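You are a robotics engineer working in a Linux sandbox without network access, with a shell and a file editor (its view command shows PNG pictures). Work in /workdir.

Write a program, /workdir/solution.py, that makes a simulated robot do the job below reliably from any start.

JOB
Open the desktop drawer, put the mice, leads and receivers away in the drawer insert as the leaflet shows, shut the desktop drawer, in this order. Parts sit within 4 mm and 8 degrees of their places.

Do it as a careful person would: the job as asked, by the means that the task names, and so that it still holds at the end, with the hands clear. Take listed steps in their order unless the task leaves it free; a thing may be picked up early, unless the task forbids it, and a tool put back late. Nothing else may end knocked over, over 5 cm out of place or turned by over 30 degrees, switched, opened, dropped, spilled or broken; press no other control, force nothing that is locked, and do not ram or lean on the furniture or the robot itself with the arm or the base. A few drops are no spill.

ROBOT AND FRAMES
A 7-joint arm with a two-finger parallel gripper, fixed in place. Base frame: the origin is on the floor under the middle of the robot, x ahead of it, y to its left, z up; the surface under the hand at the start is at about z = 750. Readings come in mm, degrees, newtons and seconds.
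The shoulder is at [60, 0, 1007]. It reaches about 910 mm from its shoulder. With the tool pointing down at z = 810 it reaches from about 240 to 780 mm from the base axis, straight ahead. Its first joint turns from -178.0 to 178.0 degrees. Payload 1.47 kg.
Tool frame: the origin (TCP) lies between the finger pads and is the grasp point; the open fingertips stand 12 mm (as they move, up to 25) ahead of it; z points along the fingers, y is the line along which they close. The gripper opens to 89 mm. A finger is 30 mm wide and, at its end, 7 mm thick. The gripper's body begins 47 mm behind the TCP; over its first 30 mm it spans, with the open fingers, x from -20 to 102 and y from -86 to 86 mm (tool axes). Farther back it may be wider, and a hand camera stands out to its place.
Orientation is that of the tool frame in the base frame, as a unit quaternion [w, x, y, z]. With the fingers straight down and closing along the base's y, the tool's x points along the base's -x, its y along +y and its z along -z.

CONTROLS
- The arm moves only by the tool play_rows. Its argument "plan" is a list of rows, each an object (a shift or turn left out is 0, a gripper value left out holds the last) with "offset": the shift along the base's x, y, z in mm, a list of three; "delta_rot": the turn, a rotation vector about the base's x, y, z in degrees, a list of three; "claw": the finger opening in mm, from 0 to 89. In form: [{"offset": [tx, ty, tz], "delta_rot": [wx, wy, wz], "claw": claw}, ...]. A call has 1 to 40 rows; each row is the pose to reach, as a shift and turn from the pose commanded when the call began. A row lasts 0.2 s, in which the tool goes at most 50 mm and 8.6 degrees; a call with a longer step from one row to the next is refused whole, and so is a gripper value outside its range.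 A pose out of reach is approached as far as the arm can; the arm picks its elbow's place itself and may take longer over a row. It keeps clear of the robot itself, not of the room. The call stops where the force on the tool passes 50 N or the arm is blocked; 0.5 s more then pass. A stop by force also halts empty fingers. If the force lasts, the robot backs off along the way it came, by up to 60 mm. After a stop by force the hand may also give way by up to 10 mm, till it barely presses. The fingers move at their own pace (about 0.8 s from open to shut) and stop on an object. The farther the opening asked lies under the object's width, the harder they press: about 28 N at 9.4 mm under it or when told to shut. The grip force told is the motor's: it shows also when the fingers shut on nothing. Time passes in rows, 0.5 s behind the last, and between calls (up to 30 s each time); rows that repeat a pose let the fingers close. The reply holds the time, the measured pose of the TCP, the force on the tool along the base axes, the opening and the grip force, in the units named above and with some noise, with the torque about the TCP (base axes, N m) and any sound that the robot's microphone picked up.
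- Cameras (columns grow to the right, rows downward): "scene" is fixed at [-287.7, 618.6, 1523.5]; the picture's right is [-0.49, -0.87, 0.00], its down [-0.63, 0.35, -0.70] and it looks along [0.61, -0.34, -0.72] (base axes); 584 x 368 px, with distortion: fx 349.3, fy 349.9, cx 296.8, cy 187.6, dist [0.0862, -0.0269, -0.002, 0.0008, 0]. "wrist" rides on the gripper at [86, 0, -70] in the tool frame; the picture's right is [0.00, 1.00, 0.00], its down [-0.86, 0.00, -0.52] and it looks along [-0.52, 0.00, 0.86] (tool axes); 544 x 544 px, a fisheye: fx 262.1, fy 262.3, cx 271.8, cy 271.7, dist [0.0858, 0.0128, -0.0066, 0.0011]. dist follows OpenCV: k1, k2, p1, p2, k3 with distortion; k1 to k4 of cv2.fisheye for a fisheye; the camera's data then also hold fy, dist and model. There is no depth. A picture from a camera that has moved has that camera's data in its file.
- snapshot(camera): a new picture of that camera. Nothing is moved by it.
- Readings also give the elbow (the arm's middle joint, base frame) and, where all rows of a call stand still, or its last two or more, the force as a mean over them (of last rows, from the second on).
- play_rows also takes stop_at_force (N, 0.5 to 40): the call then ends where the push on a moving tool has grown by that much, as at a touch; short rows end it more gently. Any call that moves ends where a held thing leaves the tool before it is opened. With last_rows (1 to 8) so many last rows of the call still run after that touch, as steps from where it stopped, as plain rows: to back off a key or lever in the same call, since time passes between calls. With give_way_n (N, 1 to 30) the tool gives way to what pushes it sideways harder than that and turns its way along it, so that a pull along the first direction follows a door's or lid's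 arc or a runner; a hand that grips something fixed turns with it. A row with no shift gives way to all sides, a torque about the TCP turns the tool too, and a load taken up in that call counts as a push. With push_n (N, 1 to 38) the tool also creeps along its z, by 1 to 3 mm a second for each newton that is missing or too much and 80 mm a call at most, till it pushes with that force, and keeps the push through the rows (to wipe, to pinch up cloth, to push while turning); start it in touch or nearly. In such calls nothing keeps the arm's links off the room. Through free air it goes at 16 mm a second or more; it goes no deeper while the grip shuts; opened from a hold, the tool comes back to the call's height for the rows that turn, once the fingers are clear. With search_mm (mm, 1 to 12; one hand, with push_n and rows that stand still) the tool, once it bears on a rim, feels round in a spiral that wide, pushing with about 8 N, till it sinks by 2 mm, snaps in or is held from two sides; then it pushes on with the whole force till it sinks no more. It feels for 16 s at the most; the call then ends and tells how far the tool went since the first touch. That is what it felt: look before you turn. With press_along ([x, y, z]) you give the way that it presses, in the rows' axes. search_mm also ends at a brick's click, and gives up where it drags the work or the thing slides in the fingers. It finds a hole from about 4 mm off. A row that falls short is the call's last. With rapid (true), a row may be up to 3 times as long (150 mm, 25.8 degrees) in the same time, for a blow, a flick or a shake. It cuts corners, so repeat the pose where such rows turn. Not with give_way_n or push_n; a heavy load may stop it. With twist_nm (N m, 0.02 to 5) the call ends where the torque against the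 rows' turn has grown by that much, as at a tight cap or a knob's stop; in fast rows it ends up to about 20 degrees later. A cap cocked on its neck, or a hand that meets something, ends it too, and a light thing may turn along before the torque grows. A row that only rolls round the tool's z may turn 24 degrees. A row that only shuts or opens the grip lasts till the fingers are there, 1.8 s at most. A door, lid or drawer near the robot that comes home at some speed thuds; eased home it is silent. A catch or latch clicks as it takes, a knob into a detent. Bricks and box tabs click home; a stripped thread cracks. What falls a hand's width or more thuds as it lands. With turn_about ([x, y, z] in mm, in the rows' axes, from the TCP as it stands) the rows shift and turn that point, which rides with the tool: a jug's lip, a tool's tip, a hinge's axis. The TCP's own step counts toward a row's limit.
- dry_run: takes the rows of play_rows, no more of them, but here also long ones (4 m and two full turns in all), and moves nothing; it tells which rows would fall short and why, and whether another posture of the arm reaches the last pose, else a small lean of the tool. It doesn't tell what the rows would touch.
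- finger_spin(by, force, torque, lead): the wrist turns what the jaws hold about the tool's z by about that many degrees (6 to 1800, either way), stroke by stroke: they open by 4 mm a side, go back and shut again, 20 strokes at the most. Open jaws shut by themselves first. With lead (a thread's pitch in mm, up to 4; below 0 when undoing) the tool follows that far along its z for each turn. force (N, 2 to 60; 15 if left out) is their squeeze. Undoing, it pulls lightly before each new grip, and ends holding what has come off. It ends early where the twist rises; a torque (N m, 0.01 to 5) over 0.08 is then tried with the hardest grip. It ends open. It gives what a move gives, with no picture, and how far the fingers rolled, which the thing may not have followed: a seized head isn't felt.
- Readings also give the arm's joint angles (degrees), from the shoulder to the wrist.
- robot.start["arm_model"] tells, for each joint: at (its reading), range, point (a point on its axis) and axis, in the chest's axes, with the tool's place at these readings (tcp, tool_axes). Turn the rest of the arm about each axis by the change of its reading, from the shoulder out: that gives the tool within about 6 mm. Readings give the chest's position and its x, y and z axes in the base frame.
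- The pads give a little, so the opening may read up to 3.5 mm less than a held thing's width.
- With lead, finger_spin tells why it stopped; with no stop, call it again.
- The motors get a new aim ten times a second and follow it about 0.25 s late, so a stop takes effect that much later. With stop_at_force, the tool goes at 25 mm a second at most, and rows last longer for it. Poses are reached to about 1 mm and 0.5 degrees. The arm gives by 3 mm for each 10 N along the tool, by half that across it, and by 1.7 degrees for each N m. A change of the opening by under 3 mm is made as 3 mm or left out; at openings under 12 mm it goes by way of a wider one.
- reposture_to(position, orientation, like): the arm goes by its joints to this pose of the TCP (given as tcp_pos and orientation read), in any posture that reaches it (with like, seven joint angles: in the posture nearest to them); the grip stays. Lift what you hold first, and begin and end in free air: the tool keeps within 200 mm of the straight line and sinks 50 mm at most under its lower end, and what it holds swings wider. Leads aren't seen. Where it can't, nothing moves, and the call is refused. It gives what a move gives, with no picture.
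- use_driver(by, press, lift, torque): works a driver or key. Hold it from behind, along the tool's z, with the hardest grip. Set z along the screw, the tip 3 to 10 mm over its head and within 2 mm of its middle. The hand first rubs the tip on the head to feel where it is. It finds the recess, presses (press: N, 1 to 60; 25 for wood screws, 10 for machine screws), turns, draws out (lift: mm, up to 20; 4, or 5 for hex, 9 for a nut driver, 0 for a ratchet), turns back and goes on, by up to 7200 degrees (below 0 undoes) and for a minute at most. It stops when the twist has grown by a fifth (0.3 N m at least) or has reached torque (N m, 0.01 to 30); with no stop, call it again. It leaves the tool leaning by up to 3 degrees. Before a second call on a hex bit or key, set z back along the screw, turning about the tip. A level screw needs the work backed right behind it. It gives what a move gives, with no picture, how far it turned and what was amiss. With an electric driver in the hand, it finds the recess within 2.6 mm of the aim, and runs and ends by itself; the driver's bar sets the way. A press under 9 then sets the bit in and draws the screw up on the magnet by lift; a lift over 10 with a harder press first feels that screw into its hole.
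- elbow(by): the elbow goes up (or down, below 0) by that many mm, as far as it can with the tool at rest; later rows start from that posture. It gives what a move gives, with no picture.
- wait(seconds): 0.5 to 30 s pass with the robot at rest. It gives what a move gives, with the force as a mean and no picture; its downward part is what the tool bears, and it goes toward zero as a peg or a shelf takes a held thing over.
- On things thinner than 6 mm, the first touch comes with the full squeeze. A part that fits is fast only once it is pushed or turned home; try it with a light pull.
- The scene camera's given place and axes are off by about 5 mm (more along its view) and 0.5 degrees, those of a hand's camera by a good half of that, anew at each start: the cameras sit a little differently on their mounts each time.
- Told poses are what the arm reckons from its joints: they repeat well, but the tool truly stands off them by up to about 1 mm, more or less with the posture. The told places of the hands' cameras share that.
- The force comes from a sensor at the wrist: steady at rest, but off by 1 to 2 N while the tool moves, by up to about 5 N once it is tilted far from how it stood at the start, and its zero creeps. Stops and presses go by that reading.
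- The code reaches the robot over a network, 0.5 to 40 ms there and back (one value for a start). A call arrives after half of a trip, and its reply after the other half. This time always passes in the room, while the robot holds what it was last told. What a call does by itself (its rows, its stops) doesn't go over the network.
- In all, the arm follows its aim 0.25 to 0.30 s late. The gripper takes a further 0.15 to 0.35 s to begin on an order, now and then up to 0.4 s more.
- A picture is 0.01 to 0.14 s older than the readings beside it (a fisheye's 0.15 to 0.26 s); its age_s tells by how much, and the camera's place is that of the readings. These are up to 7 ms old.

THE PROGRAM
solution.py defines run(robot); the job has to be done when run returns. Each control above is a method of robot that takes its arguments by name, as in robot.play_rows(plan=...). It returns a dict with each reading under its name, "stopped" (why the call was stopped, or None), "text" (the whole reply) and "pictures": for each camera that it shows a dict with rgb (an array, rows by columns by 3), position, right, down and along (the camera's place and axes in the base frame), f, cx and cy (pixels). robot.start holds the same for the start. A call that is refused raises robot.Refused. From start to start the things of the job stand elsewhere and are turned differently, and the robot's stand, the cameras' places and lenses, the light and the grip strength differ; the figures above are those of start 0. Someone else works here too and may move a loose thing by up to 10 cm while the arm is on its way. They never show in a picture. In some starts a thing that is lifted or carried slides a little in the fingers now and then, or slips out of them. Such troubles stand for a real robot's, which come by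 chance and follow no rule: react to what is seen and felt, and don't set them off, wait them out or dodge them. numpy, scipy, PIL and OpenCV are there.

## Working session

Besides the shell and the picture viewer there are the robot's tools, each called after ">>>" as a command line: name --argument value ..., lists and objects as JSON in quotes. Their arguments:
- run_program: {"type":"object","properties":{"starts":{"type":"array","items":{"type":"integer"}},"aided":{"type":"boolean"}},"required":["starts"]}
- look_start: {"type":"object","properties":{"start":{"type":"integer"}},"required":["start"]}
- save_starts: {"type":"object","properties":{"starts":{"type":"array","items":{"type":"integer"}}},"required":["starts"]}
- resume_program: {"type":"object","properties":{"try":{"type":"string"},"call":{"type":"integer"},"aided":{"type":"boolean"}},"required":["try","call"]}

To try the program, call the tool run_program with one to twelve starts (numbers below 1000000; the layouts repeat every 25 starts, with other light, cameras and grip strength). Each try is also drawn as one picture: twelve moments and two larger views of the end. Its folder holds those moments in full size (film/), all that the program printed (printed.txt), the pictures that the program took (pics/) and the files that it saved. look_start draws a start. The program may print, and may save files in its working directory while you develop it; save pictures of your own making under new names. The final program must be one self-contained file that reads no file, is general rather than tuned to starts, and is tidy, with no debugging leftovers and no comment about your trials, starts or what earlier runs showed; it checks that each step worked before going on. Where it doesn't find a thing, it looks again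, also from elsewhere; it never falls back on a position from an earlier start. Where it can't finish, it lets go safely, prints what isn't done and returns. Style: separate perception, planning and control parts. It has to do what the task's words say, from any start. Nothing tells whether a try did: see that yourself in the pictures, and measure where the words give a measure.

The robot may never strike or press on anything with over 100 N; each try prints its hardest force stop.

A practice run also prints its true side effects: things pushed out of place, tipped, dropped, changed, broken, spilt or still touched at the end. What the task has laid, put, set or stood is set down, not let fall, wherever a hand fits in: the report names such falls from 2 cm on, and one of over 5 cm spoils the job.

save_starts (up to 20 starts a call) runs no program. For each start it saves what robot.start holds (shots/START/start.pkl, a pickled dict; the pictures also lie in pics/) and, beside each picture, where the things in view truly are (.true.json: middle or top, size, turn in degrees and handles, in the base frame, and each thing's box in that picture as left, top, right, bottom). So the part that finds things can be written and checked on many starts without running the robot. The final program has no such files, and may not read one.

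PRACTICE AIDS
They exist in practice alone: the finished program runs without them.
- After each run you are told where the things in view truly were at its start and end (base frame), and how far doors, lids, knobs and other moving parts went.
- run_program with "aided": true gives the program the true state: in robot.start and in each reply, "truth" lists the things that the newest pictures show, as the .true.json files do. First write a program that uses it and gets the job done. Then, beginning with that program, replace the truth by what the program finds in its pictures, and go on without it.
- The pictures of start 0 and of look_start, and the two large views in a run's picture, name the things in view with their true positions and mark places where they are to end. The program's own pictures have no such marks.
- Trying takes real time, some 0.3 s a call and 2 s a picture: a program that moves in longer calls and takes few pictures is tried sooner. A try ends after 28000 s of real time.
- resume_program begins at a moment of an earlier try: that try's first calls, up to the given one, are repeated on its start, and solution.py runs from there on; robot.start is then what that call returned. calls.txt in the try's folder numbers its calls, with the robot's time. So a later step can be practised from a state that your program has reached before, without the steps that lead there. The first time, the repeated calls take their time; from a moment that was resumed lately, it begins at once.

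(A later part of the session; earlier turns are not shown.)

```bash
cd /workdir && cat src/d_planning.py
```

```text
# ======================================================================================
# Planning
# ======================================================================================

SHOULDER = np.array([60.0, 0.0, 1007.0])
WRIST_BEHIND_TCP, WRIST_OFFSET = 247.0, 76.0
MAX_STRETCH = 640.0       # from the shoulder to the wrist
MAX_WRIST_ROLL = 166.0    # of the last joint
MAST_BEARING = 102.0      # farther to the left, the mast on the robot's stand is in the forearm's way
MAST_SWIVEL = 30.0        # of the elbow, to get round the mast
FINGER_PLAY = 14.0        # by so much the fingers open wider than what they go for
LOOK_HEIGHT = 55.0        # from so far above its grip the hand looks at a thing
HOVER = 22.0              # so far over the insert a thing is held while its place is looked at
CARRY_HEIGHT = 45.0       # a load is lifted by so much, to pass over what lies on the desk
LEAST_ROOM = 2.0          # round the hand at a grip
HEADROOM = 100.0          # so far up the way has to be free from a grip


def pointing_down(azimuth, lean=0.0):
    """A tool orientation with the camera on the azimuth's side, raised by the lean."""
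    return turn(z=azimuth) @ turn(x=180) @ turn(y=lean)


def wrist_of(tool):
    return tool[:3, 3] - WRIST_BEHIND_TCP * tool[:3, 2] - SHOULDER


def wrist_roll(tool):
    """The last joint's angle at this tool pose, with the elbow up."""
    return wrap(bearing(wrist_of(tool)) - bearing(tool[:3, 0]))


def stretch(tool):
    wrist = wrist_of(tool)
    outward = unit(wrist * (1, 1, 0))
    outward = unit(outward - tool[:3, 2] * (outward @ tool[:3, 2]))
    return float(np.linalg.norm(wrist - WRIST_OFFSET * outward))


def leans_far(tool):
    return tool[2, 2] > -0.8


def unleaned(tool):
    """The pose itself or, if the hand leans far in it, that of the upright hand."""
    return shift(*tool[:3, 3]) @ pointing_down(bearing(tool[:3, 0])) if leans_far(tool) else tool


def within_reach(tool):
    if not 150 < stretch(tool) < MAX_STRETCH:
        return False
    if leans_far(tool):
        *_, elbow, twist, _, roll = joints_for(tool, swivel_for(tool))
        return elbow < 160 and abs(twist) < 95 and abs(roll) < MAX_WRIST_ROLL - 6
    return abs(wrist_roll(tool) + swivel_for(tool)) < MAX_WRIST_ROLL


def past_mast(tool):
    """By how many degrees the wrist is farther to the left than it can be with the elbow up."""
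    return max(bearing(wrist_of(tool)) - MAST_BEARING, 0)


def swivel_for(tool):
    return MAST_SWIVEL if past_mast(tool) else 0


def joints_for(tool, swivel):
    """Rough joint angles for a tool pose, with the elbow up or swivelled so far to the right."""
    upper_arm, forearm = 297.7, 351.2
    wrist, length = wrist_of(tool), min(stretch(tool), MAX_STRETCH)
    lean = np.degrees(np.arctan2(tool[:3, 2] @ unit(wrist * (1, 1, 0)), -tool[2, 2]))
    rise = np.arcsin(np.clip((wrist[2] - WRIST_OFFSET * np.sin(np.radians(lean))) / length, -1, 1))
    spread = np.arccos((upper_arm ** 2 + length ** 2 - forearm ** 2) / (2 * upper_arm * length))
    bend = np.arccos((upper_arm ** 2 + forearm ** 2 - length ** 2) / (2 * upper_arm * forearm))
    shoulder, elbow = 79.8 - np.degrees(rise + spread), 202.9 - np.degrees(bend)
    upper = turn(*unit(wrist) * swivel) @ turn(z=bearing(wrist)) @ turn(y=shoulder)
    hand = inverse(upper @ turn(y=elbow)) @ tool @ turn(z=180)
    first = euler_angles(upper) if swivel else (bearing(wrist), shoulder, 0)
    if swivel or abs(hand[1, 2]) > 0.5:
        return [*first, elbow, *euler_angles(hand)]
    return [*first, elbow, 0, 180 - shoulder - elbow - lean, wrist_roll(tool)]


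@functools.lru_cache(maxsize=None)
def hand_points(opening):
    """Points on the hand. The fingers' points come first; their count is given too."""
    fingers = np.vstack([box.surface(8) for box in finger_boxes(opening)])
    rest = np.vstack([box.surface(14) for box in (HAND_BODY, *HAND_FITTINGS)])
    return np.vstack([fingers, rest]), len(fingers)


def least_distance(points, boxes, enough=30.0):
    """The distance between the points and the nearest box, told exactly up to enough."""
    middle = points.mean(0)
    radius = np.linalg.norm(points - middle, axis=1).max()
    near = [box for box in boxes if box.distance(middle) < radius + enough]
    return min([enough] + [float(box.distance(points).min()) for box in near])


class Room:
    """What the hand has to keep clear of: obstacles, and floors that it may come close to."""

    def __init__(self, world):
        *walls, insert = world.cabinet.boxes()
        self.cabinet = world.cabinet
        self.obstacles = walls + [thing.box for thing in world.things()]
        self.floors = [insert, Box((-2000, 2000), (-2000, 2000), (0, DESK_HEIGHT))]

    def clearance(self, tool, opening, load=None, touched=()):
        """The room left round the hand and round its load, a box in the tool frame.

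        The load may brush along the touched obstacles.
        """
        points, count = hand_points(round(opening))
        fingers, rest = np.split(apply(tool, points), [count])
        lowest = fingers[fingers[:, 2] < fingers[:, 2].min() + 15]
        rooms = [least_distance(rest, self.obstacles + self.floors) - 3, least_distance(fingers, self.obstacles),
                 3 * least_distance(lowest, self.floors) + 5]
        if load:
            points = apply(tool, load.surface(10))
            rooms += [least_distance(points, [box for box in self.obstacles if box not in touched]),
                      least_distance(points, self.floors) + 7]
        return min(rooms)

    def way_out(self, tool, opening, load=None):
        """Poses that lead from a grip to where the way up is free, and the room left on the way.

        From under the drawer's handle a load is drawn forward. Empty fingers pass along the thing,
        and go back along themselves where one of them is under it.
        """
        if not (within_reach(tool) and within_reach(raised(tool, HEADROOM))):
            return None, 0.0
        at_grip = self.clearance(tool, opening)
        if at_grip < LEAST_ROOM:
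            return None, 0.0
        points = apply(tool, load.surface(10)) if load else None
        touched = [box for box in self.obstacles if load and least_distance(points, [box], 5) < LEAST_ROOM]
        forward, along = -self.cabinet.pose[:3, 1], unit(tool[:3, 0] * (1, 1, 0))
        sidestep = shift(*35 * (forward if load else along * np.sign(along @ forward)))
        ways = [[tool], [tool, raised(tool, 5), sidestep @ raised(tool, 5)]]
        for way in [[tool, tool @ shift(z=-45)]] if abs(tool[2, 1]) > 0.5 and not load else ways:
            room = at_grip
            for pose in way[1:] + [raised(way[-1], height) for height in np.linspace(20, HEADROOM, 5)]:
                room = min(room, self.clearance(pose, opening, load, touched))
                if room < LEAST_ROOM:
                    break
            else:
                return way, room
        return None, 0.0

    def ways(self, tool, transfer):
        """The ways out from the transfer's grip at this pose, with empty fingers and with the load."""
        grip = transfer.grip
        return [self.way_out(tool, grip.opening, load)[0] for load in (None, grip.load(transfer.thing.kind))]

    def route(self, start, goal, roll_now, opening, load=None):
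        """Legs that lead up from start, across as low as is safe, and down to goal."""
        before, after = unleaned(start), unleaned(goal)
        roll = roll_now + wrap(wrist_roll(before) - roll_now)
        swing = wrap(bearing(wrist_of(after)) - bearing(wrist_of(before))) - (wrist_roll(after) - roll)
        low, high = sorted((start[2, 3], goal[2, 3]))
        for level in np.arange(min(low + HEADROOM - LOOK_HEIGHT, high), high + 300, 15):
            first, second, third, last = (raised(pose, max(level - pose[2, 3], 0))
                                          for pose in (start, before, after, goal))
            across = [Leg(first, second), Leg(second, third, swing), Leg(third, last)]
            if all(self.is_free(leg, 12, opening, load) for leg in across):
                return [Leg(start, first), *across, Leg(last, goal)]
        return None

    def is_free(self, leg, margin, opening, load=None):
        count = 2 + int(max(np.linalg.norm(leg.way) / 15, leg.angle / 8))
        return all(self.clearance(leg.at(share), opening, load) > margin
                   for share in np.linspace(0, 1, count))

    def hides(self, tool, point):
        """Whether the drawer's front stands between the hand's camera and the point."""
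        return bool(self.cabinet.front_box().grown(4).hides(apply(tool, CAMERA), np.array([point]))[0])


class Leg:
    """A straight move on which the tool swings about the vertical by a given angle."""

    def __init__(self, start, goal, swing=None):
        if swing is None:
            swing = wrap(bearing(goal[:3, 0]) - bearing(start[:3, 0]))
        self.start, self.swing = start, swing
        self.way = goal[:3, 3] - start[:3, 3]
        self.tilt = difference(start, turn(z=-swing) @ goal)[1]
        self.angle = abs(swing) + np.linalg.norm(self.tilt)

    def at(self, share):
        pose = turn(z=share * self.swing) @ turn(*share * self.tilt) @ self.start
        pose[:3, 3] = self.start[:3, 3] + share * self.way
        return pose

    def rows(self, step):
        """Poses at most step mm and 8 degrees apart, setting off and arriving gently."""
        rows = max(np.linalg.norm(self.way) / step, self.angle / 8)
        if rows < 0.005:
            return []
        paces = np.r_[1 / 3, 2 / 3, np.ones(max(int(np.ceil(rows)) - 2, 0)), 2 / 3, 1 / 3]
        return [self.at(share) for share in np.cumsum(paces) / paces.sum()]


@dataclass(eq=False)
class Grip:
    hold: np.ndarray      # the tool in the thing's frame, once the fingers are shut
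    approach: np.ndarray  # the same before; the fingers may come aslant and right the thing
    width: float
    opening: float
    cost: float

    def load(self, kind):
        return kind.box(inverse(self.hold))


def grip_at(kind, azimuth, lean=0, aside=0, slant=0, lift=0, skew=0, up=(0, 0, 1)):
    """A grip with the fingertips' middle so far aside, towards the camera, of the thing's middle.

    Lean, slant and skew turn the hand about its y, x and z from upright; up is in the thing's frame.
    """
    width = kind.size[0 if azimuth % 180 else 1]
    cost = abs(lean) / 6 + abs(aside) / 5 + abs(slant) / 2 + lift + abs(skew) / 4 + 10 * (azimuth % 180 == 0)
    x, y, z = apply(turn(z=-azimuth), up)
    roll, lean = np.degrees(np.arctan2(-y, z)), lean - np.degrees(np.arcsin(x))
    height = kind.grip_height + lift + FINGER_HALF_WIDTH * abs(np.sin(np.radians(lean)))
    middle = turn(z=azimuth) @ shift(z=kind.size[2] / 2)
    tips = shift(aside, 0, height - kind.size[2] / 2)
    tool = pointing_down(0, lean) @ shift(z=-fingertip_reach(width))
    askew = middle @ turn(x=roll) @ turn(z=skew)
    span = max(width, 2 * np.abs(apply(inverse(askew), kind.body)[:, 1]).max() - 2)
    return Grip(middle @ tips @ tool, askew @ tips @ turn(x=slant) @ tool, width,
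                min(span + FINGER_PLAY, FULL_OPENING), cost)


@functools.lru_cache(maxsize=32)
def grips_for(kind, up=None):
    """The ways to take a thing from above, plainest first. For one that is astray, up is given."""
    small = kind.name == RECEIVER.name
    azimuths = (90, -90, 0, 180) if kind is LEAD or up and kind.size[1] < FULL_OPENING else (90, -90)
    if up:
        shares = (0, 0.2) if kind in MICE else (0, 0.2, 0.4)  # a mouse's dome gives no hold
        lifts = np.multiply(shares, kind.size[2] - kind.grip_height)
        more = [(0, 9, -9) if small else (0, 12, -12, 24, -24), (0, 12, -12), lifts,
                (0, 22, -22) if small else [0], [up]]
    else:
        more = [] if small else [(0, 11, -11), (0, 9, -9)]
    choices = itertools.product(azimuths, (0, 10, -10, 18, -18, 28), *more)
    return sorted((grip_at(kind, *choice) for choice in choices), key=lambda grip: grip.cost)


@functools.lru_cache(maxsize=None)
def rightings_for(kind):
    """Grips on a fallen thing, each with a pose in its frame in which it stands or tips upright."""
    def tipped(rotation, y=0):
        pose = shift(y=y) @ turn(*rotation) @ shift(z=-kind.size[2] / 2)
        return raised(pose, -kind.box(pose).surface()[:, 2].min())

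    if kind in LYING_RECEIVERS:
        return [(grip_at(kind, -90, lean=52, aside=-1.3), tipped((90, 0, 0)))]
    if kind in (*MICE_ON_BACK, LEAD_ON_BACK):  # end over end, to come down where it lay
        aside, ahead = (-30, 35) if kind is LEAD_ON_BACK else (-15, 39)
        return [(grip_at(kind, -90 * end, lean=60, aside=aside), tipped((118 * end, 0, 0), ahead * end))
                for end in (1, -1)]
    lift, angle = (9, 45) if kind is LEAD_ON_SIDE else (0, 38)
    return [(grip_at(kind, azimuth, lift=lift), tipped((0, -angle, 0))) for azimuth in (90, -90)]


def can_reach_to_right(kind, pose):
    return any(within_reach(pose @ grip.approach) and within_reach(pose @ tipped @ grip.hold)
               for grip, tipped in rightings_for(kind))


@dataclass(eq=False)
class Transfer:
    thing: Thing
    grip: Grip
    goal: np.ndarray
    cost: float
    place: Place = None  # if the goal is in the insert


def grips_on(world, thing):
    return grips_for(thing.kind, tuple(thing.pose[2, :3].round(3)) if thing in world.astray() else None)


def penalty(room, kind, tool, grip, straight=False):
    """The cost of having the hand with its load at this pose; infinite where it can't be."""
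    way, spare = room.way_out(tool, grip.opening, grip.load(kind))
    if way is None or straight and len(way) > 1 or room.way_out(tool, grip.opening)[0] is None:
        return np.inf
    return max(12 - spare, 0) / 2 + max(abs(wrist_roll(tool)) - 140, 0) / 10 + past_mast(tool) / 5


def plan_transfer(world, thing, goal, place=None, grips=None):
    """The best way to take the thing and put it at the goal, or None."""
    room, best, least = Room(world.without(thing)), None, np.inf
    for grip in grips or grips_on(world, thing):
        if grip.cost >= least:
            break
        if not within_reach(thing.pose @ grip.approach):
            continue
        if place and room.hides(raised(goal @ grip.hold, place.depth + HOVER), goal[:3, 3]):
            continue
        cost = grip.cost + penalty(room, thing.kind, goal @ grip.hold, grip, bool(place))
        if cost < least:
            cost += penalty(room, thing.kind, thing.pose @ grip.approach, grip)
            if cost < least:
                best, least = Transfer(thing, grip, goal, cost + gap(thing.pose, goal)[0] / 150, place), cost
    return best


def cheapest(transfers):
    return min(filter(None, transfers), key=lambda transfer: transfer.cost, default=None)


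def plan_stowing(world, thing):
    """The best way to put the thing into an empty place, or first to stand it up; or None."""
    def goal(place):
        pose = world.pose_of(place)
        about_face = thing.kind is RECEIVER and pose[:3, 0] @ thing.pose[:3, 0] < 0
        return pose @ END_FOR_END if about_face else pose

    if thing.kind.standing:
        return cheapest(plan_transfer(world, thing, thing.pose @ tipped, grips=[grip])
                        for grip, tipped in rightings_for(thing.kind))
    return cheapest(plan_transfer(world, thing, goal(place), place)
                    for place in world.empty_places(thing.kind))


def can_be_stowed(world, thing, pose):
    """Whether, with the drawer open, the thing or its riders can go from this pose to the insert."""
    parts = world.moved(thing, pose)
    earlier = STOWING_ORDER[:STOWING_ORDER.index(thing.kind)] if thing.kind in (*MICE, LEAD) else ()
    rest = [other for other in world.without(thing).loose if other.kind not in earlier]
    then = replace(world, loose=rest + parts).with_drawer_at(DRAWER_TRAVEL)
    return all(plan_stowing(then, part) for part in parts if part.kind is not STAND)


def is_usable(grip, thing, room):
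    return penalty(room, thing.kind, thing.pose @ grip.approach, grip) < np.inf


def usable_grips(world, thing, most):
    """The plainest grips by which the thing can be taken from where it is."""
    room = Room(world.without(thing))
    usable = (grip for grip in grips_on(world, thing) if is_usable(grip, thing, room))
    return list(itertools.islice(usable, most))


def plan_parking(world, thing, away_from=()):
    """A way to put the thing elsewhere on the desk, from where it can be stowed; or None."""
    grips = usable_grips(world, thing, 30)
    for spot in itertools.islice(parking_spots(world, thing, away_from), 60 if grips else 0):
        transfer = plan_transfer(world, thing, spot, grips=grips)
        if transfer and can_be_stowed(world, thing, spot):
            return transfer
    return None


def hinderers(world, thing, others):
    """The fewest of these others that would have to go for the thing to be gripped."""
    rooms = [(other, Room(world.with_only(other, *world.riders(other)))) for other in others
             if other is not thing and gap(other.pose, thing.pose)[0] < 250]
    return min(([other for other, room in rooms if not is_usable(grip, thing, room)]
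                for grip in usable_grips(world.with_only(thing), thing, 24)), key=len, default=[])


def plan_making_room(world, things):
    """A way to park one of the things or, if none can be, one that hinders that; or None."""
    things = [thing for thing in world.movable() if {thing, *world.riders(thing)} & set(things)]
    plans = itertools.chain((plan_parking(world, thing) for thing in things),
                            (plan_parking(world, other, [thing]) for thing in things
                             for other in hinderers(world, thing, world.movable())))
    return next(filter(None, plans), None)


def place_to_empty(world, things):
    """A place whose content hinders gripping one of the things, and can be taken out; or None."""
    seated = {Thing(place.kind, world.pose_of(place)): place for place in world.places if place.filled}
    unpacked = world.with_only(*world.loose, *seated)
    return next((seated[other] for thing in things for other in hinderers(world, thing, seated)
                 if usable_grips(unpacked, other, 1)), None)


@dataclass
class Drag:
    tool: np.ndarray  # with the fingertips on the thing's shoulders
    way: np.ndarray
    opening: float


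def plan_drag(world, thing):
    """A way to lay the fingertips on the thing and draw it into the open; or None."""
    rest, body = world.without(thing), apply(thing.pose, thing.kind.body)
    room, opening = Room(rest), 0.75 * np.ptp(thing.kind.body[:, 0])
    top = shift(*thing.middle[:2], body[:, 2].max() - 2)

    def crowding(way):
        return sum(np.maximum(20 - box.distance(body + way), 0).mean() ** 2 for box in room.obstacles)

    def gives_grip(way):
        moved = Thing(thing.kind, shift(*way) @ thing.pose)
        return bool(usable_grips(replace(rest, loose=rest.loose + [moved]), moved, 1))

    inside = world.cabinet.contains(thing.middle)  # there a pull to the back only takes the drawer along
    ways = [world.cabinet.pose[:3, :2] @ heading * length for heading in COMPASS for length in (25, 40)
            if not (inside and heading[1] > 0.1)]
    ways = sorted((way for way in ways if max(crowding(way / 2), crowding(way)) < crowding(0)), key=crowding)
    for way in sorted(ways[:8], key=lambda way: not gives_grip(way)):
        for lean, azimuth in itertools.product((0, 15, -15), (90, -90)):
            tool = (top @ pointing_down(bearing(thing.pose[:3, 0]) + azimuth, lean)
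                    @ shift(z=-fingertip_reach(opening)))
            ends = raised(tool, 12), shift(*way) @ tool  # on the way down it may touch a neighbour
            if all(len(room.way_out(end, opening)[0] or ()) == 1 for end in ends):
                return Drag(tool, way, opening)
    return None


def blocks_drawer(cabinet, thing):
    return least_distance(thing.box.surface(10), drawer_sweep(cabinet)) < 6


def in_the_way(world):
    """The things that the drawer would push, or that couldn't be stowed once it is open."""
    things = [thing for thing in world.movable() if thing.on_desk]
    return ([thing for thing in things if blocks_drawer(world.cabinet, thing)]
            or [thing for thing in things if not can_be_stowed(world, thing, thing.pose)])


def handle_grip(cabinet):
    """The tool pose for the drawer's handle, leaning away from the front panel."""
    side = 0 if abs(wrist_roll(cabinet.pose @ shift(*HANDLE) @ pointing_down(0))) < 90 else 180
    return cabinet.drawer @ shift(*HANDLE) @ turn(x=20) @ pointing_down(side) @ shift(z=-12)


def drawer_sweep(cabinet):
    """The room that the drawer, its handle and the hand on it take up on their way out."""
    reach = DRAWER_TRAVEL - HANDLE[1]
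    return [Box((-HALF_FRONT, HALF_FRONT), (-DRAWER_TRAVEL, 20), (0, CABINET_TOP), cabinet.pose),
            Box((-53, 53), (-reach - 6, 0), (46, 62), cabinet.pose),
            Box((-16, 16), (-reach - 45, 0), (33, 100), cabinet.pose)]


def parking_spots(world, thing, away_from):
    """Free poses on the desk, out of the drawer's way, the handiest first."""
    cabinet = world.cabinet
    here = inverse(cabinet.pose) @ thing.pose
    yaws = [0, 90, -90, 45, -45] if thing.kind.standing else [0, 90, -90]
    if thing.kind is STAND:
        yaws = [bearing(here[:3, 0])]
    (left, right), (front, _) = DESK_STRIP
    spots = grid(np.arange(left + 60, right - 59, 20), np.arange(front + 35, 0, 15), yaws)
    radii = np.linalg.norm((apply(cabinet.pose, spots * (1, 1, 0)) - SHOULDER)[:, :2], axis=1)
    costs = (np.linalg.norm(spots[:, :2] - here[:2, 3], axis=1) + 1.5 * np.abs(spots[:, 2])
             + 3 * np.maximum(np.abs(radii - 480) - 150, 0) + 2 * np.maximum(front + 90 - spots[:, 1], 0))
    outline = thing.kind.box().surface(15)
    taken = [other.box.grown(24) for other in world.without(thing).loose]
    taken += [other.box.grown(70) for other in away_from] + [box.grown(14) for box in drawer_sweep(cabinet)]
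    taken.append(Box((-HALF_FRONT - 50, HALF_FRONT + 50), (-DRAWER_TRAVEL, 260), (0, 100), cabinet.pose))
    offered = [(*here[:2, 3], bearing(here[:3, 0]))] if thing.on_desk else []
    for spot in spots[np.argsort(costs)]:
        if any(np.hypot(*spot[:2] - other[:2]) < 26 and abs(spot[2] - other[2]) < 20 for other in offered):
            continue
        local = shift(*spot[:2]) @ turn(z=spot[2])
        pose = cabinet.pose @ local
        points = apply(pose, outline)
        if (apply(local, outline)[:, 1].min() > front + 12 and not past_mast(pose)
                and least_distance(points, taken) > 0 and world.is_bare(points[thing.box.distance(points) > 25])
                and (not thing.kind.standing or can_reach_to_right(thing.kind, pose))):
            offered.append(spot)
            yield pose


def vantage(cabinet, x, y, height, lean):
    """A pose from which the camera looks down on the desk, with the cabinet at the picture's top."""
    pose = cabinet.pose @ shift(x, y, height) @ pointing_down(90, lean)
    while past_mast(pose):
        pose = shift(*SHOULDER) @ turn(z=-2) @ shift(*-SHOULDER) @ pose
    inward = shift(*unit((SHOULDER - pose[:3, 3]) * (1, 1, 0)) * 10)
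    while stretch(pose) > MAX_STRETCH - 20:
        pose = inward @ pose
    return pose
```

```bash
cd /workdir && cat src/e_control.py src/f_skills.py
```

```text
# ======================================================================================
# Control
# ======================================================================================

ROWS_PER_CALL = 40
SQUEEZE = 12.0  # the fingers are asked to shut by so much more than a thing is wide


class Trouble(Exception):
    """A step didn't work out. It may, after another look."""


class Slipped(Trouble):
    """The held thing has left the fingers."""


class Refused(Trouble):
    """The robot has refused a call."""


class FellShort(Trouble):
    """The arm hasn't reached the end of a move."""


class Arm:
    """Moves the arm and the fingers, and keeps the latest reading."""

    def __init__(self, robot):
        self.robot = robot
        self.note(robot.start)
        self.aim = self.pose  # the pose last commanded, from which the next rows count

    def note(self, reading):
        w, x, y, z = reading["orientation"]
        self.pose = shift(*reading["tcp_pos"])
        self.pose[:3, :3] = Rotation.from_quat([x, y, z, w]).as_matrix()
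        self.opening = reading["gripper_width"]
        _, shoulder, self.twist, _, _, _, self.roll = reading["joint angles"]
        self.swivel = np.degrees(np.arcsin(np.sin(np.radians(shoulder)) * np.sin(np.radians(self.twist))))
        self.stopped = reading["stopped"]
        self.holds_something = reading["grasp_force"] > 5 and self.opening > 3

    def call(self, control, aim=None, **arguments):
        try:
            self.note(getattr(self.robot, control)(**arguments))
        except self.robot.Refused as refusal:
            raise Refused(f"{control} was refused: {refusal}") from refusal
        way, spin = difference(self.pose if aim is None or self.stopped else aim, self.pose)
        on_course = np.linalg.norm(way) < 2.5 and np.linalg.norm(spin) < 1.5
        self.aim = nudged(self.pose, -0.8 * way, -0.8 * spin) if on_course else self.pose
        if self.stopped and "left the tool" in self.stopped:
            raise Slipped("the thing slipped out of the fingers")

    def play(self, poses, **options):
        """Go through the poses. True if a call is stopped on the way."""
        for first in range(0, len(poses), ROWS_PER_CALL):
            batch = poses[first:first + ROWS_PER_CALL]
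            moves = [difference(self.aim, pose) for pose in batch]
            self.call("play_rows", batch[-1], **options,
                      plan=[{"offset": way.tolist(), "delta_rot": spin.tolist()} for way, spin in moves])
            if self.stopped:
                return True
            distance, angle = gap(self.pose, batch[-1])
            if distance > 4 or angle > 2.5:
                raise FellShort("the arm fell short of where it should go")
        return False

    def travel(self, legs, step=40):
        """Follow the legs through free air, with a pause at each corner."""
        poses = []
        for leg in legs:
            rows = leg.rows(step)
            poses += rows + rows[-1:]
        if self.play(poses):
            raise Trouble(f"the arm was stopped on its way: {self.stopped}")

    def move(self, *poses, step=25):
        self.travel([Leg(start, goal) for start, goal in zip((self.aim, *poses), poses)], step)

    def feel(self, goal, force, step):
        """Go straight for the goal, step mm a row, till the hand meets something. True if it does."""
        leg = Leg(self.aim, goal)
        rows = max(int(np.ceil(np.linalg.norm(leg.way) / step)), 1)
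        return self.play([leg.at((row + 1) / rows) for row in range(rows)], stop_at_force=force)

    def wipe(self, way, force):
        """Go along the way in small steps, pressing on what is under the fingertips."""
        plan = [{"offset": (share * way).tolist()} for share in np.linspace(0, 1, 17)]
        self.call("play_rows", plan=plan, push_n=force, press_along=[0, 0, -1])

    def creep(self, *poses):
        """Go slowly through the poses, where there is little room."""
        for pose in poses:
            if self.feel(pose, 8, 5):
                raise Trouble("the hand has met something")

    def open_to(self, opening):
        if abs(opening - self.opening) > 2:
            self.call("play_rows", self.aim, plan=[{"claw": float(opening)}] * 3)

    def shut_on(self, width):
        """Shut the fingers. True if they have stopped on something about this wide, or of any width."""
        self.call("play_rows", self.aim, plan=[{"claw": float(max((width or 0) - SQUEEZE, 0))}] * 3)
        return self.holds_something if width is None else -4.5 < self.opening - width < 3

    def keep_elbow_up(self):
        if abs(self.twist) > 25:
            with contextlib.suppress(Refused):
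                self.call("elbow", self.aim, by=200)

    def reposture(self, pose, swivel=0):
        """Go to the pose by the joints, in the wanted posture or else in any."""
        x, y, z, w = Rotation.from_matrix(pose[:3, :3]).as_quat().tolist()
        goal = dict(position=pose[:3, 3].tolist(), orientation=[w, x, y, z])
        try:
            self.call("reposture_to", like=[float(angle) for angle in joints_for(pose, swivel)], **goal)
        except Refused:
            self.call("reposture_to", **goal)


class Cameras:
    """Takes pictures and makes views of them."""

    def __init__(self, robot, arm):
        self.robot, self.arm = robot, arm
        self.mount = inverse(arm.pose) @ told_camera_pose(robot.start["pictures"]["wrist"])

    def picture(self, camera):
        return sharpened(self.robot.snapshot(camera=camera)["pictures"][camera])

    def scene(self):
        picture = self.picture("scene")
        return View(picture, told_camera_pose(picture))

    def wrist(self):
        hand = [box.grown(1).placed(self.arm.pose)
                for box in (*finger_boxes(self.arm.opening), HAND_BODY)]
        return View(balanced(self.picture("wrist"), self.mount), self.arm.pose @ self.mount, hand)

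    def calibrate(self, views):
        """Find how the hand's camera sits, from its views with open fingers; gives them corrected."""
        mount = find_camera_mount([view.picture for view in views], self.mount)
        if mount is None:
            return views
        change, self.mount = inverse(self.mount) @ mount, mount
        return [View(view.picture, view.pose @ change, view.blinds) for view in views]


# ======================================================================================
# Skills: looking round, handling things and working the drawer
# ======================================================================================

# Vantages, in the cabinet's frame: x, y, height, lean.
FRONT_VANTAGE = (0, -190, 300, 35)
DESK_VANTAGES = [(-320, -170, 290, 14), (0, -190, 290, 14), (320, -170, 290, 14)]
NEAR_VANTAGES = [(400, -110, 220, 20), (150, -230, 220, 22), (-150, -230, 220, 22), (-400, -110, 220, 20)]
NEAR_SHIFTS = [(0, 0, 0, 0), (70, -35, 0, 0), (-70, 45, -15, 4)]  # so that each search sees things anew
TURNING_PLACE = (-60, -170, 240, 0)
DRAWER_VANTAGES = [(-120, -130, 190, 24), (120, -130, 190, 24)]
# Where a thing that doesn't go in is tried next: along the tool's x and y, in units of its play.
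PROBES = [(0, 0), (1, 0), (-1, 0), (0, 1), (0, -1), (2, 0), (-2, 0),
          (1, 1), (-1, -1), (1, -1), (-1, 1), (3, 0), (-3, 0)]


class Driver:
    """Takes the hand from one pose to another, round what is in the room."""

    def __init__(self, arm):
        self.arm = arm

    def go(self, world, goal, load=None):
        arm, swivel = self.arm, swivel_for(goal)
        fit = arm.swivel > 0.7 * swivel if swivel else abs(arm.swivel) < 20 and abs(arm.twist) < 80
        if not (fit or load):
            self.change_posture(world, swivel, load)
        elif not (swivel or past_mast(arm.aim)):
            arm.keep_elbow_up()
        try:
            self.follow_route(world, goal, load)
        except FellShort:
            self.change_posture(world, swivel, load)
            self.follow_route(world, goal, load)

    def change_posture(self, world, swivel, load):
        """Give the arm a fresh posture, high in front of the cabinet, where it has room for that."""
        pose = vantage(world.cabinet, *TURNING_PLACE)
        try:
            self.follow_route(world, pose, load)
        except FellShort:
            self.arm.move(raised(self.arm.aim, max(pose[2, 3] - 50 - self.arm.aim[2, 3], 0)))
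        self.arm.reposture(pose, swivel)

    def follow_route(self, world, goal, load):
        arm, room = self.arm, Room(world)
        legs = room.route(arm.aim, goal, arm.roll, arm.opening, load)
        if legs is None:
            raise Trouble("there is no free way")
        arm.travel(legs[:-1])
        if room.is_free(legs[-1], 7, arm.opening, load):
            arm.move(goal, step=40)
        else:
            arm.creep(goal)


class Lookout:
    """Takes the hand's camera to where it can see, and keeps what is known up to date."""

    def __init__(self, arm, cameras):
        self.arm, self.cameras, self.driver = arm, cameras, Driver(arm)
        self.shifts = itertools.cycle(NEAR_SHIFTS)

    def views_from(self, world, vantages):
        poses = [vantage(world.cabinet, *numbers) for numbers in vantages]
        if gap(self.arm.pose, poses[-1])[0] < gap(self.arm.pose, poses[0])[0]:
            poses.reverse()
        views = []
        for pose in poses:
            self.driver.go(world, pose)
            self.arm.open_to(FULL_OPENING)
            views.append(self.cameras.wrist())
        return views

    def leaflet_guesses(self):
        """Where the leaflet may stand: as the fixed camera shows it, then as the hand's does."""
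        yield guess_leaflet(self.cameras.scene())
        for heading in (0, 45, 90, -45, -90):
            self.arm.reposture(turn(z=heading) @ shift(400, 0, DESK_HEIGHT + 400) @ pointing_down(0, 60))
            yield guess_leaflet(self.cameras.wrist())

    def find_cabinet(self):
        """Find the cabinet, read its leaflet and look over the desk. Gives the world."""
        for leaflet, match in self.leaflet_guesses():
            if match < 0.6:
                continue
            world = World(Cabinet(leaflet @ inverse(LEAFLET_FOOT), leaflet), [])
            self.arm.reposture(vantage(world.cabinet, *FRONT_VANTAGE))
            views = self.views_from(world, [FRONT_VANTAGE]) + self.views_from(world, DESK_VANTAGES)
            views = self.cameras.calibrate(views)
            leaflet = fit_leaflet(leaflet, views[:1])
            if leaflet is None:
                continue
            pose = fit_cabinet(leaflet @ inverse(LEAFLET_FOOT), views)
            mice = read_leaflet(leaflet, views[0])
            if pose is not None and mice:
                world = World(Cabinet(pose, leaflet), places_for(mice))
                self.survey(world, views)
                return world
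        raise Trouble("the cabinet and its leaflet are not to be seen")

    def survey(self, world, views=()):
        """Find all things anew, from further vantages too if any are missing."""
        def take_in(desk_views, drawer_views, thorough):
            desk.extend(SurfaceMap(view, cabinet.pose, DESK_STRIP, "desk", cabinet.boxes())
                        for view in desk_views)
            insert.extend(SurfaceMap(view, cabinet.insert, INSERT_RANGES, "insert", cabinet.blinds())
                          for view in drawer_views + desk_views if cabinet.is_open)
            take_stock(world, desk, insert, thorough)

        drawer_views = self.check_drawer(world) if world.cabinet.is_open else []
        cabinet, desk, insert = world.cabinet, [], []
        take_in(views or self.views_from(world, DESK_VANTAGES), drawer_views, thorough=False)
        has_run_in = drawer_views and not cabinet.is_open  # it has to be pulled out before a search
        if world.missing() and not has_run_in:
            take_in(self.views_from(world, np.add(NEAR_VANTAGES, next(self.shifts))), [], thorough=True)

    def check_drawer(self, world):
        """See whether the drawer is still open, and what still sits in its insert. Gives the views."""
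        views = self.views_from(world, DRAWER_VANTAGES)
        world.cabinet = locate_drawer(world, views)
        for place in world.places if world.cabinet.is_open else ():
            place.filled = place.stowed and self.is_seated(world, place, views)
        return views

    @staticmethod
    def is_seated(world, place, views):
        kind, pose = place.kind, world.pose_of(place)
        fit = fit_thing(kind, pose, views, 3, "insert", [world.cabinet.front_box()])
        distance, angle = gap(fit.pose, pose)
        square = angle < (20 if kind is RECEIVER else 6)  # a receiver's slot leaves it no play
        return (fit.support > 0.4 and distance < (4.5 if place.filled else 3.5) and square
                and has_marks(kind, fit.pose, views))

    def look_at(self, world, thing):
        """Measure the thing and its neighbours from nearby."""
        view = self.cameras.wrist()
        near = [other for other in world.loose if other.on_desk and gap(other.pose, thing.pose)[0] < 150]
        for other in [other for other in near if other is not thing] + [thing]:
            fit = self.measure(world, other, view, 5 if other in near else 1.5)
            if fit.support > 0.4 and fit.seen > 0.3:
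                world.correct(other, fit.pose)
            elif other is thing:
                raise Trouble(f"the {thing.kind.name} is no longer where it was")
        if thing.kind is LEAD and plug_depth(thing.pose, view, world.cabinet.boxes()) > 1.6:
            thing.kind = LEAD_ON_BACK

    def check_unmoved(self, world, thing):
        """Make sure that the thing is between the open fingers, as far as it shows."""
        fit = self.measure(world, thing, self.cameras.wrist(), 2)
        distance, angle = gap(fit.pose, thing.pose)
        if fit.seen > 0.6 and (fit.support < 0.25 or distance > 5 or 8 < angle < 172):
            raise Trouble(f"the {thing.kind.name} has moved")

    @staticmethod
    def measure(world, thing, view, error):
        blinds = world.cabinet.boxes()[:-1] + [other.box for other in world.without(thing).things()]
        return fit_thing(thing.kind, thing.pose, [view], error, "desk" if thing.on_desk else "insert", blinds)


class Handler:
    """Takes things, carries them and sets them down, and moves the drawer."""

    def __init__(self, arm, lookout):
        self.arm, self.lookout, self.driver = arm, lookout, Driver(arm)

    def carry_out(self, world, transfer):
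        """Do the transfer. False if a close look shows that it has to be planned anew."""
        thing, place = transfer.thing, transfer.place
        transfer = self.reach_for(world, transfer)
        if transfer is None:
            return False
        hold = self.take(world, transfer)
        rest = world.without(thing)
        try:
            if place:
                self.put_into(rest, transfer, hold)
            else:
                self.put_on_desk(rest, transfer)
        except Trouble:
            if self.arm.holds_something and thing.on_desk:
                self.put_on_desk(rest, replace(transfer, goal=thing.pose))
            raise
        world.cabinet, world.loose = rest.cabinet, rest.loose + world.moved(thing, transfer.goal)
        if place:
            place.stowed = True
            if not self.lookout.is_seated(rest, place, [self.lookout.cameras.wrist()]):
                raise Trouble(f"the {thing.kind.name} doesn't sit in its place")
            world.loose, place.filled = rest.loose, True
        return True

    def reach_for(self, world, transfer):
        """Bring the hand over the thing and look at it. Gives the transfer, amended if need be."""
        thing, kind, looked = transfer.thing, transfer.thing.kind, False
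        for _ in range(5):
            empty, loaded = Room(world.without(thing)).ways(thing.pose @ transfer.grip.approach, transfer)
            if not (empty and loaded):
                grips = [transfer.grip] if kind.standing else None
                transfer = plan_transfer(world, thing, transfer.goal, transfer.place, grips)
                if transfer is None:
                    break
                continue
            hover = raised(empty[-1], LOOK_HEIGHT)
            self.arm.open_to(transfer.grip.opening)
            if looked and max(gap(self.arm.pose, hover)) < 12:
                self.arm.move(hover)
                return transfer
            self.driver.go(world, hover)
            if thing not in world.astray():
                self.lookout.look_at(world, thing)
            if thing.kind is not kind:
                break
            looked = True
        return None

    def take(self, world, transfer):
        """Grip the thing and lift it. Gives the tool's pose in its frame."""
        arm, thing, grip = self.arm, transfer.thing, transfer.grip
        tool = thing.pose @ grip.approach
        empty, loaded = Room(world.without(thing)).ways(tool, transfer)
        arm.creep(*empty[:0:-1])
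        if arm.feel(tool, 8, 5) and gap(arm.pose, tool)[0] > 5:
            raise Trouble("the hand has met something")
        if thing.on_desk and thing.kind in (*MICE, LEAD, STAND):
            self.lookout.check_unmoved(world, thing)
        off_x, _, off_z = apply(inverse(tool), arm.pose[:3, 3])
        if not arm.shut_on(None if thing.kind.standing or thing in world.astray() else grip.width):
            raise Trouble(f"the fingers have missed the {thing.kind.name}")
        arm.creep(*loaded[1:], raised(loaded[-1], 15))
        arm.move(raised(loaded[-1], CARRY_HEIGHT))
        return grip.hold @ shift(off_x, 0, off_z)

    def put_on_desk(self, world, transfer):
        arm, grip, kind = self.arm, transfer.grip, transfer.thing.kind
        tool = transfer.goal @ grip.hold
        empty, loaded = (way or [tool] for way in Room(world).ways(tool, transfer))
        self.driver.go(world, raised(loaded[-1], CARRY_HEIGHT), grip.load(kind))
        arm.creep(*loaded[:0:-1])
        if len(loaded) > 1 or not arm.feel(raised(tool, 12), 3, 5):
            arm.feel(raised(tool, -15), 3, 1.5)
        self.let_go(grip.opening, [arm.aim @ inverse(tool) @ pose for pose in empty[1:]])

    def put_into(self, world, transfer, hold):
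        arm, place, kind = self.arm, transfer.place, transfer.thing.kind
        on_place = inverse(world.pose_of(place)) @ transfer.goal
        self.driver.go(world, raised(transfer.goal @ hold, place.depth + HOVER), transfer.grip.load(kind))
        for _ in range(3):
            view = self.lookout.cameras.wrist()
            hold = fit_held(kind, arm.pose, hold, view)
            world.cabinet = locate_pockets(world, view, kind.box(arm.pose @ inverse(hold)))
            tool = world.pose_of(place) @ on_place @ hold
            if Room(world).clearance(raised(tool, 3), transfer.grip.width + 10) < 0:
                break
            if self.feel_in(tool, place):
                self.let_go(transfer.grip.width + 10)
                return
            arm.move(raised(arm.aim, HOVER), raised(tool, place.depth + HOVER))
        raise Trouble(f"the {kind.name} doesn't go into its place")

    def feel_in(self, tool, place):
        """Lower the held thing into its place, a little aside each time that it meets the rim."""
        kind, tried, start = place.kind, [], place.depth + 7
        for x, y in PROBES[:kind.probes]:
            aim = shift(*(tool[:3, 0] * x + tool[:3, 1] * y) * (1, 1, 0) * kind.play) @ tool
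            left = self.lower(aim, start)
            if left < kind.sunk:
                return True
            tried.append((left, aim))
            start = max(left, place.depth) + 3
        left, aim = min(tried, key=lambda entry: entry[0])
        return left < place.depth - 2.5 and self.lower(aim, start) < place.depth - 2.5

    def lower(self, aim, start):
        """Feel down to the aim from this height over it. Gives the height at which the hand stops."""
        arm = self.arm
        arm.move(raised(arm.aim, max(aim[2, 3] + start - arm.aim[2, 3], 0)), raised(aim, start))
        arm.feel(raised(aim, -3), 3, 1.5)
        return arm.pose[2, 3] - aim[2, 3]

    def let_go(self, opening, way=()):
        if not self.arm.holds_something:
            raise Slipped("the fingers are empty")
        self.arm.open_to(min(max(opening, self.arm.opening + 8), FULL_OPENING))
        self.arm.creep(*way)
        self.arm.move(raised(self.arm.aim, LOOK_HEIGHT))

    def drag(self, world, drag):
        """Lay the fingertips on a thing, and draw it along."""
        arm = self.arm
        self.driver.go(world, raised(drag.tool, LOOK_HEIGHT))
        arm.open_to(drag.opening)
        if not arm.feel(raised(drag.tool, 12), 3, 5):
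            arm.feel(raised(drag.tool, -6), 3, 1.5)
            arm.wipe(drag.way, 3)
        arm.move(raised(arm.aim, LOOK_HEIGHT))

    def free_hand(self, world):
        """Set down what the fingers hold, and lift them clear."""
        arm = self.arm
        with contextlib.suppress(Trouble):
            if arm.holds_something:
                arm.feel(raised(arm.pose, DESK_HEIGHT - arm.pose[2, 3]), 4, 4)
        with contextlib.suppress(Trouble):
            arm.open_to(min(arm.opening + 10, FULL_OPENING))
            if world and arm.pose[2, 3] < DESK_HEIGHT + CABINET_TOP + 40:
                way, _ = Room(World(world.cabinet, [])).way_out(arm.aim, arm.opening)
                way = way or [arm.aim]
                arm.creep(*way[1:], raised(way[-1], LOOK_HEIGHT))

    def move_drawer(self, world, opened):
        """Pull or push the drawer by its handle; at either end, gently up to its stop."""
        arm, start = self.arm, world.cabinet.opened
        tool = handle_grip(world.cabinet)
        arm.open_to(HANDLE_THICKNESS + 20)
        self.driver.go(world, tool @ shift(z=-60))
        arm.creep(tool)
        if not arm.shut_on(HANDLE_THICKNESS):
            raise Trouble("the fingers have missed the handle")
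        taken, outward = arm.pose, -world.cabinet.pose[:3, 1]
        to_stop, way = opened in (0, DRAWER_TRAVEL), opened - start
        slack = np.copysign(10, way) * to_stop
        try:
            stopped = (arm.feel(shift(*outward * (way - slack)) @ taken, 9, 5)
                       or to_stop and arm.feel(shift(*outward * (way + slack)) @ taken, 9, 1.5))
        finally:
            moved = (arm.pose[:3, 3] - taken[:3, 3]) @ outward
            world.cabinet = replace(world.cabinet, opened=start + moved)
        arm.open_to(HANDLE_THICKNESS + 20)
        arm.move(arm.aim @ shift(z=-60))
        if stopped != to_stop or abs(moved - way) > 6:
            raise Trouble("the drawer hasn't gone to where it should")
        world.cabinet = replace(world.cabinet, opened=opened)
```

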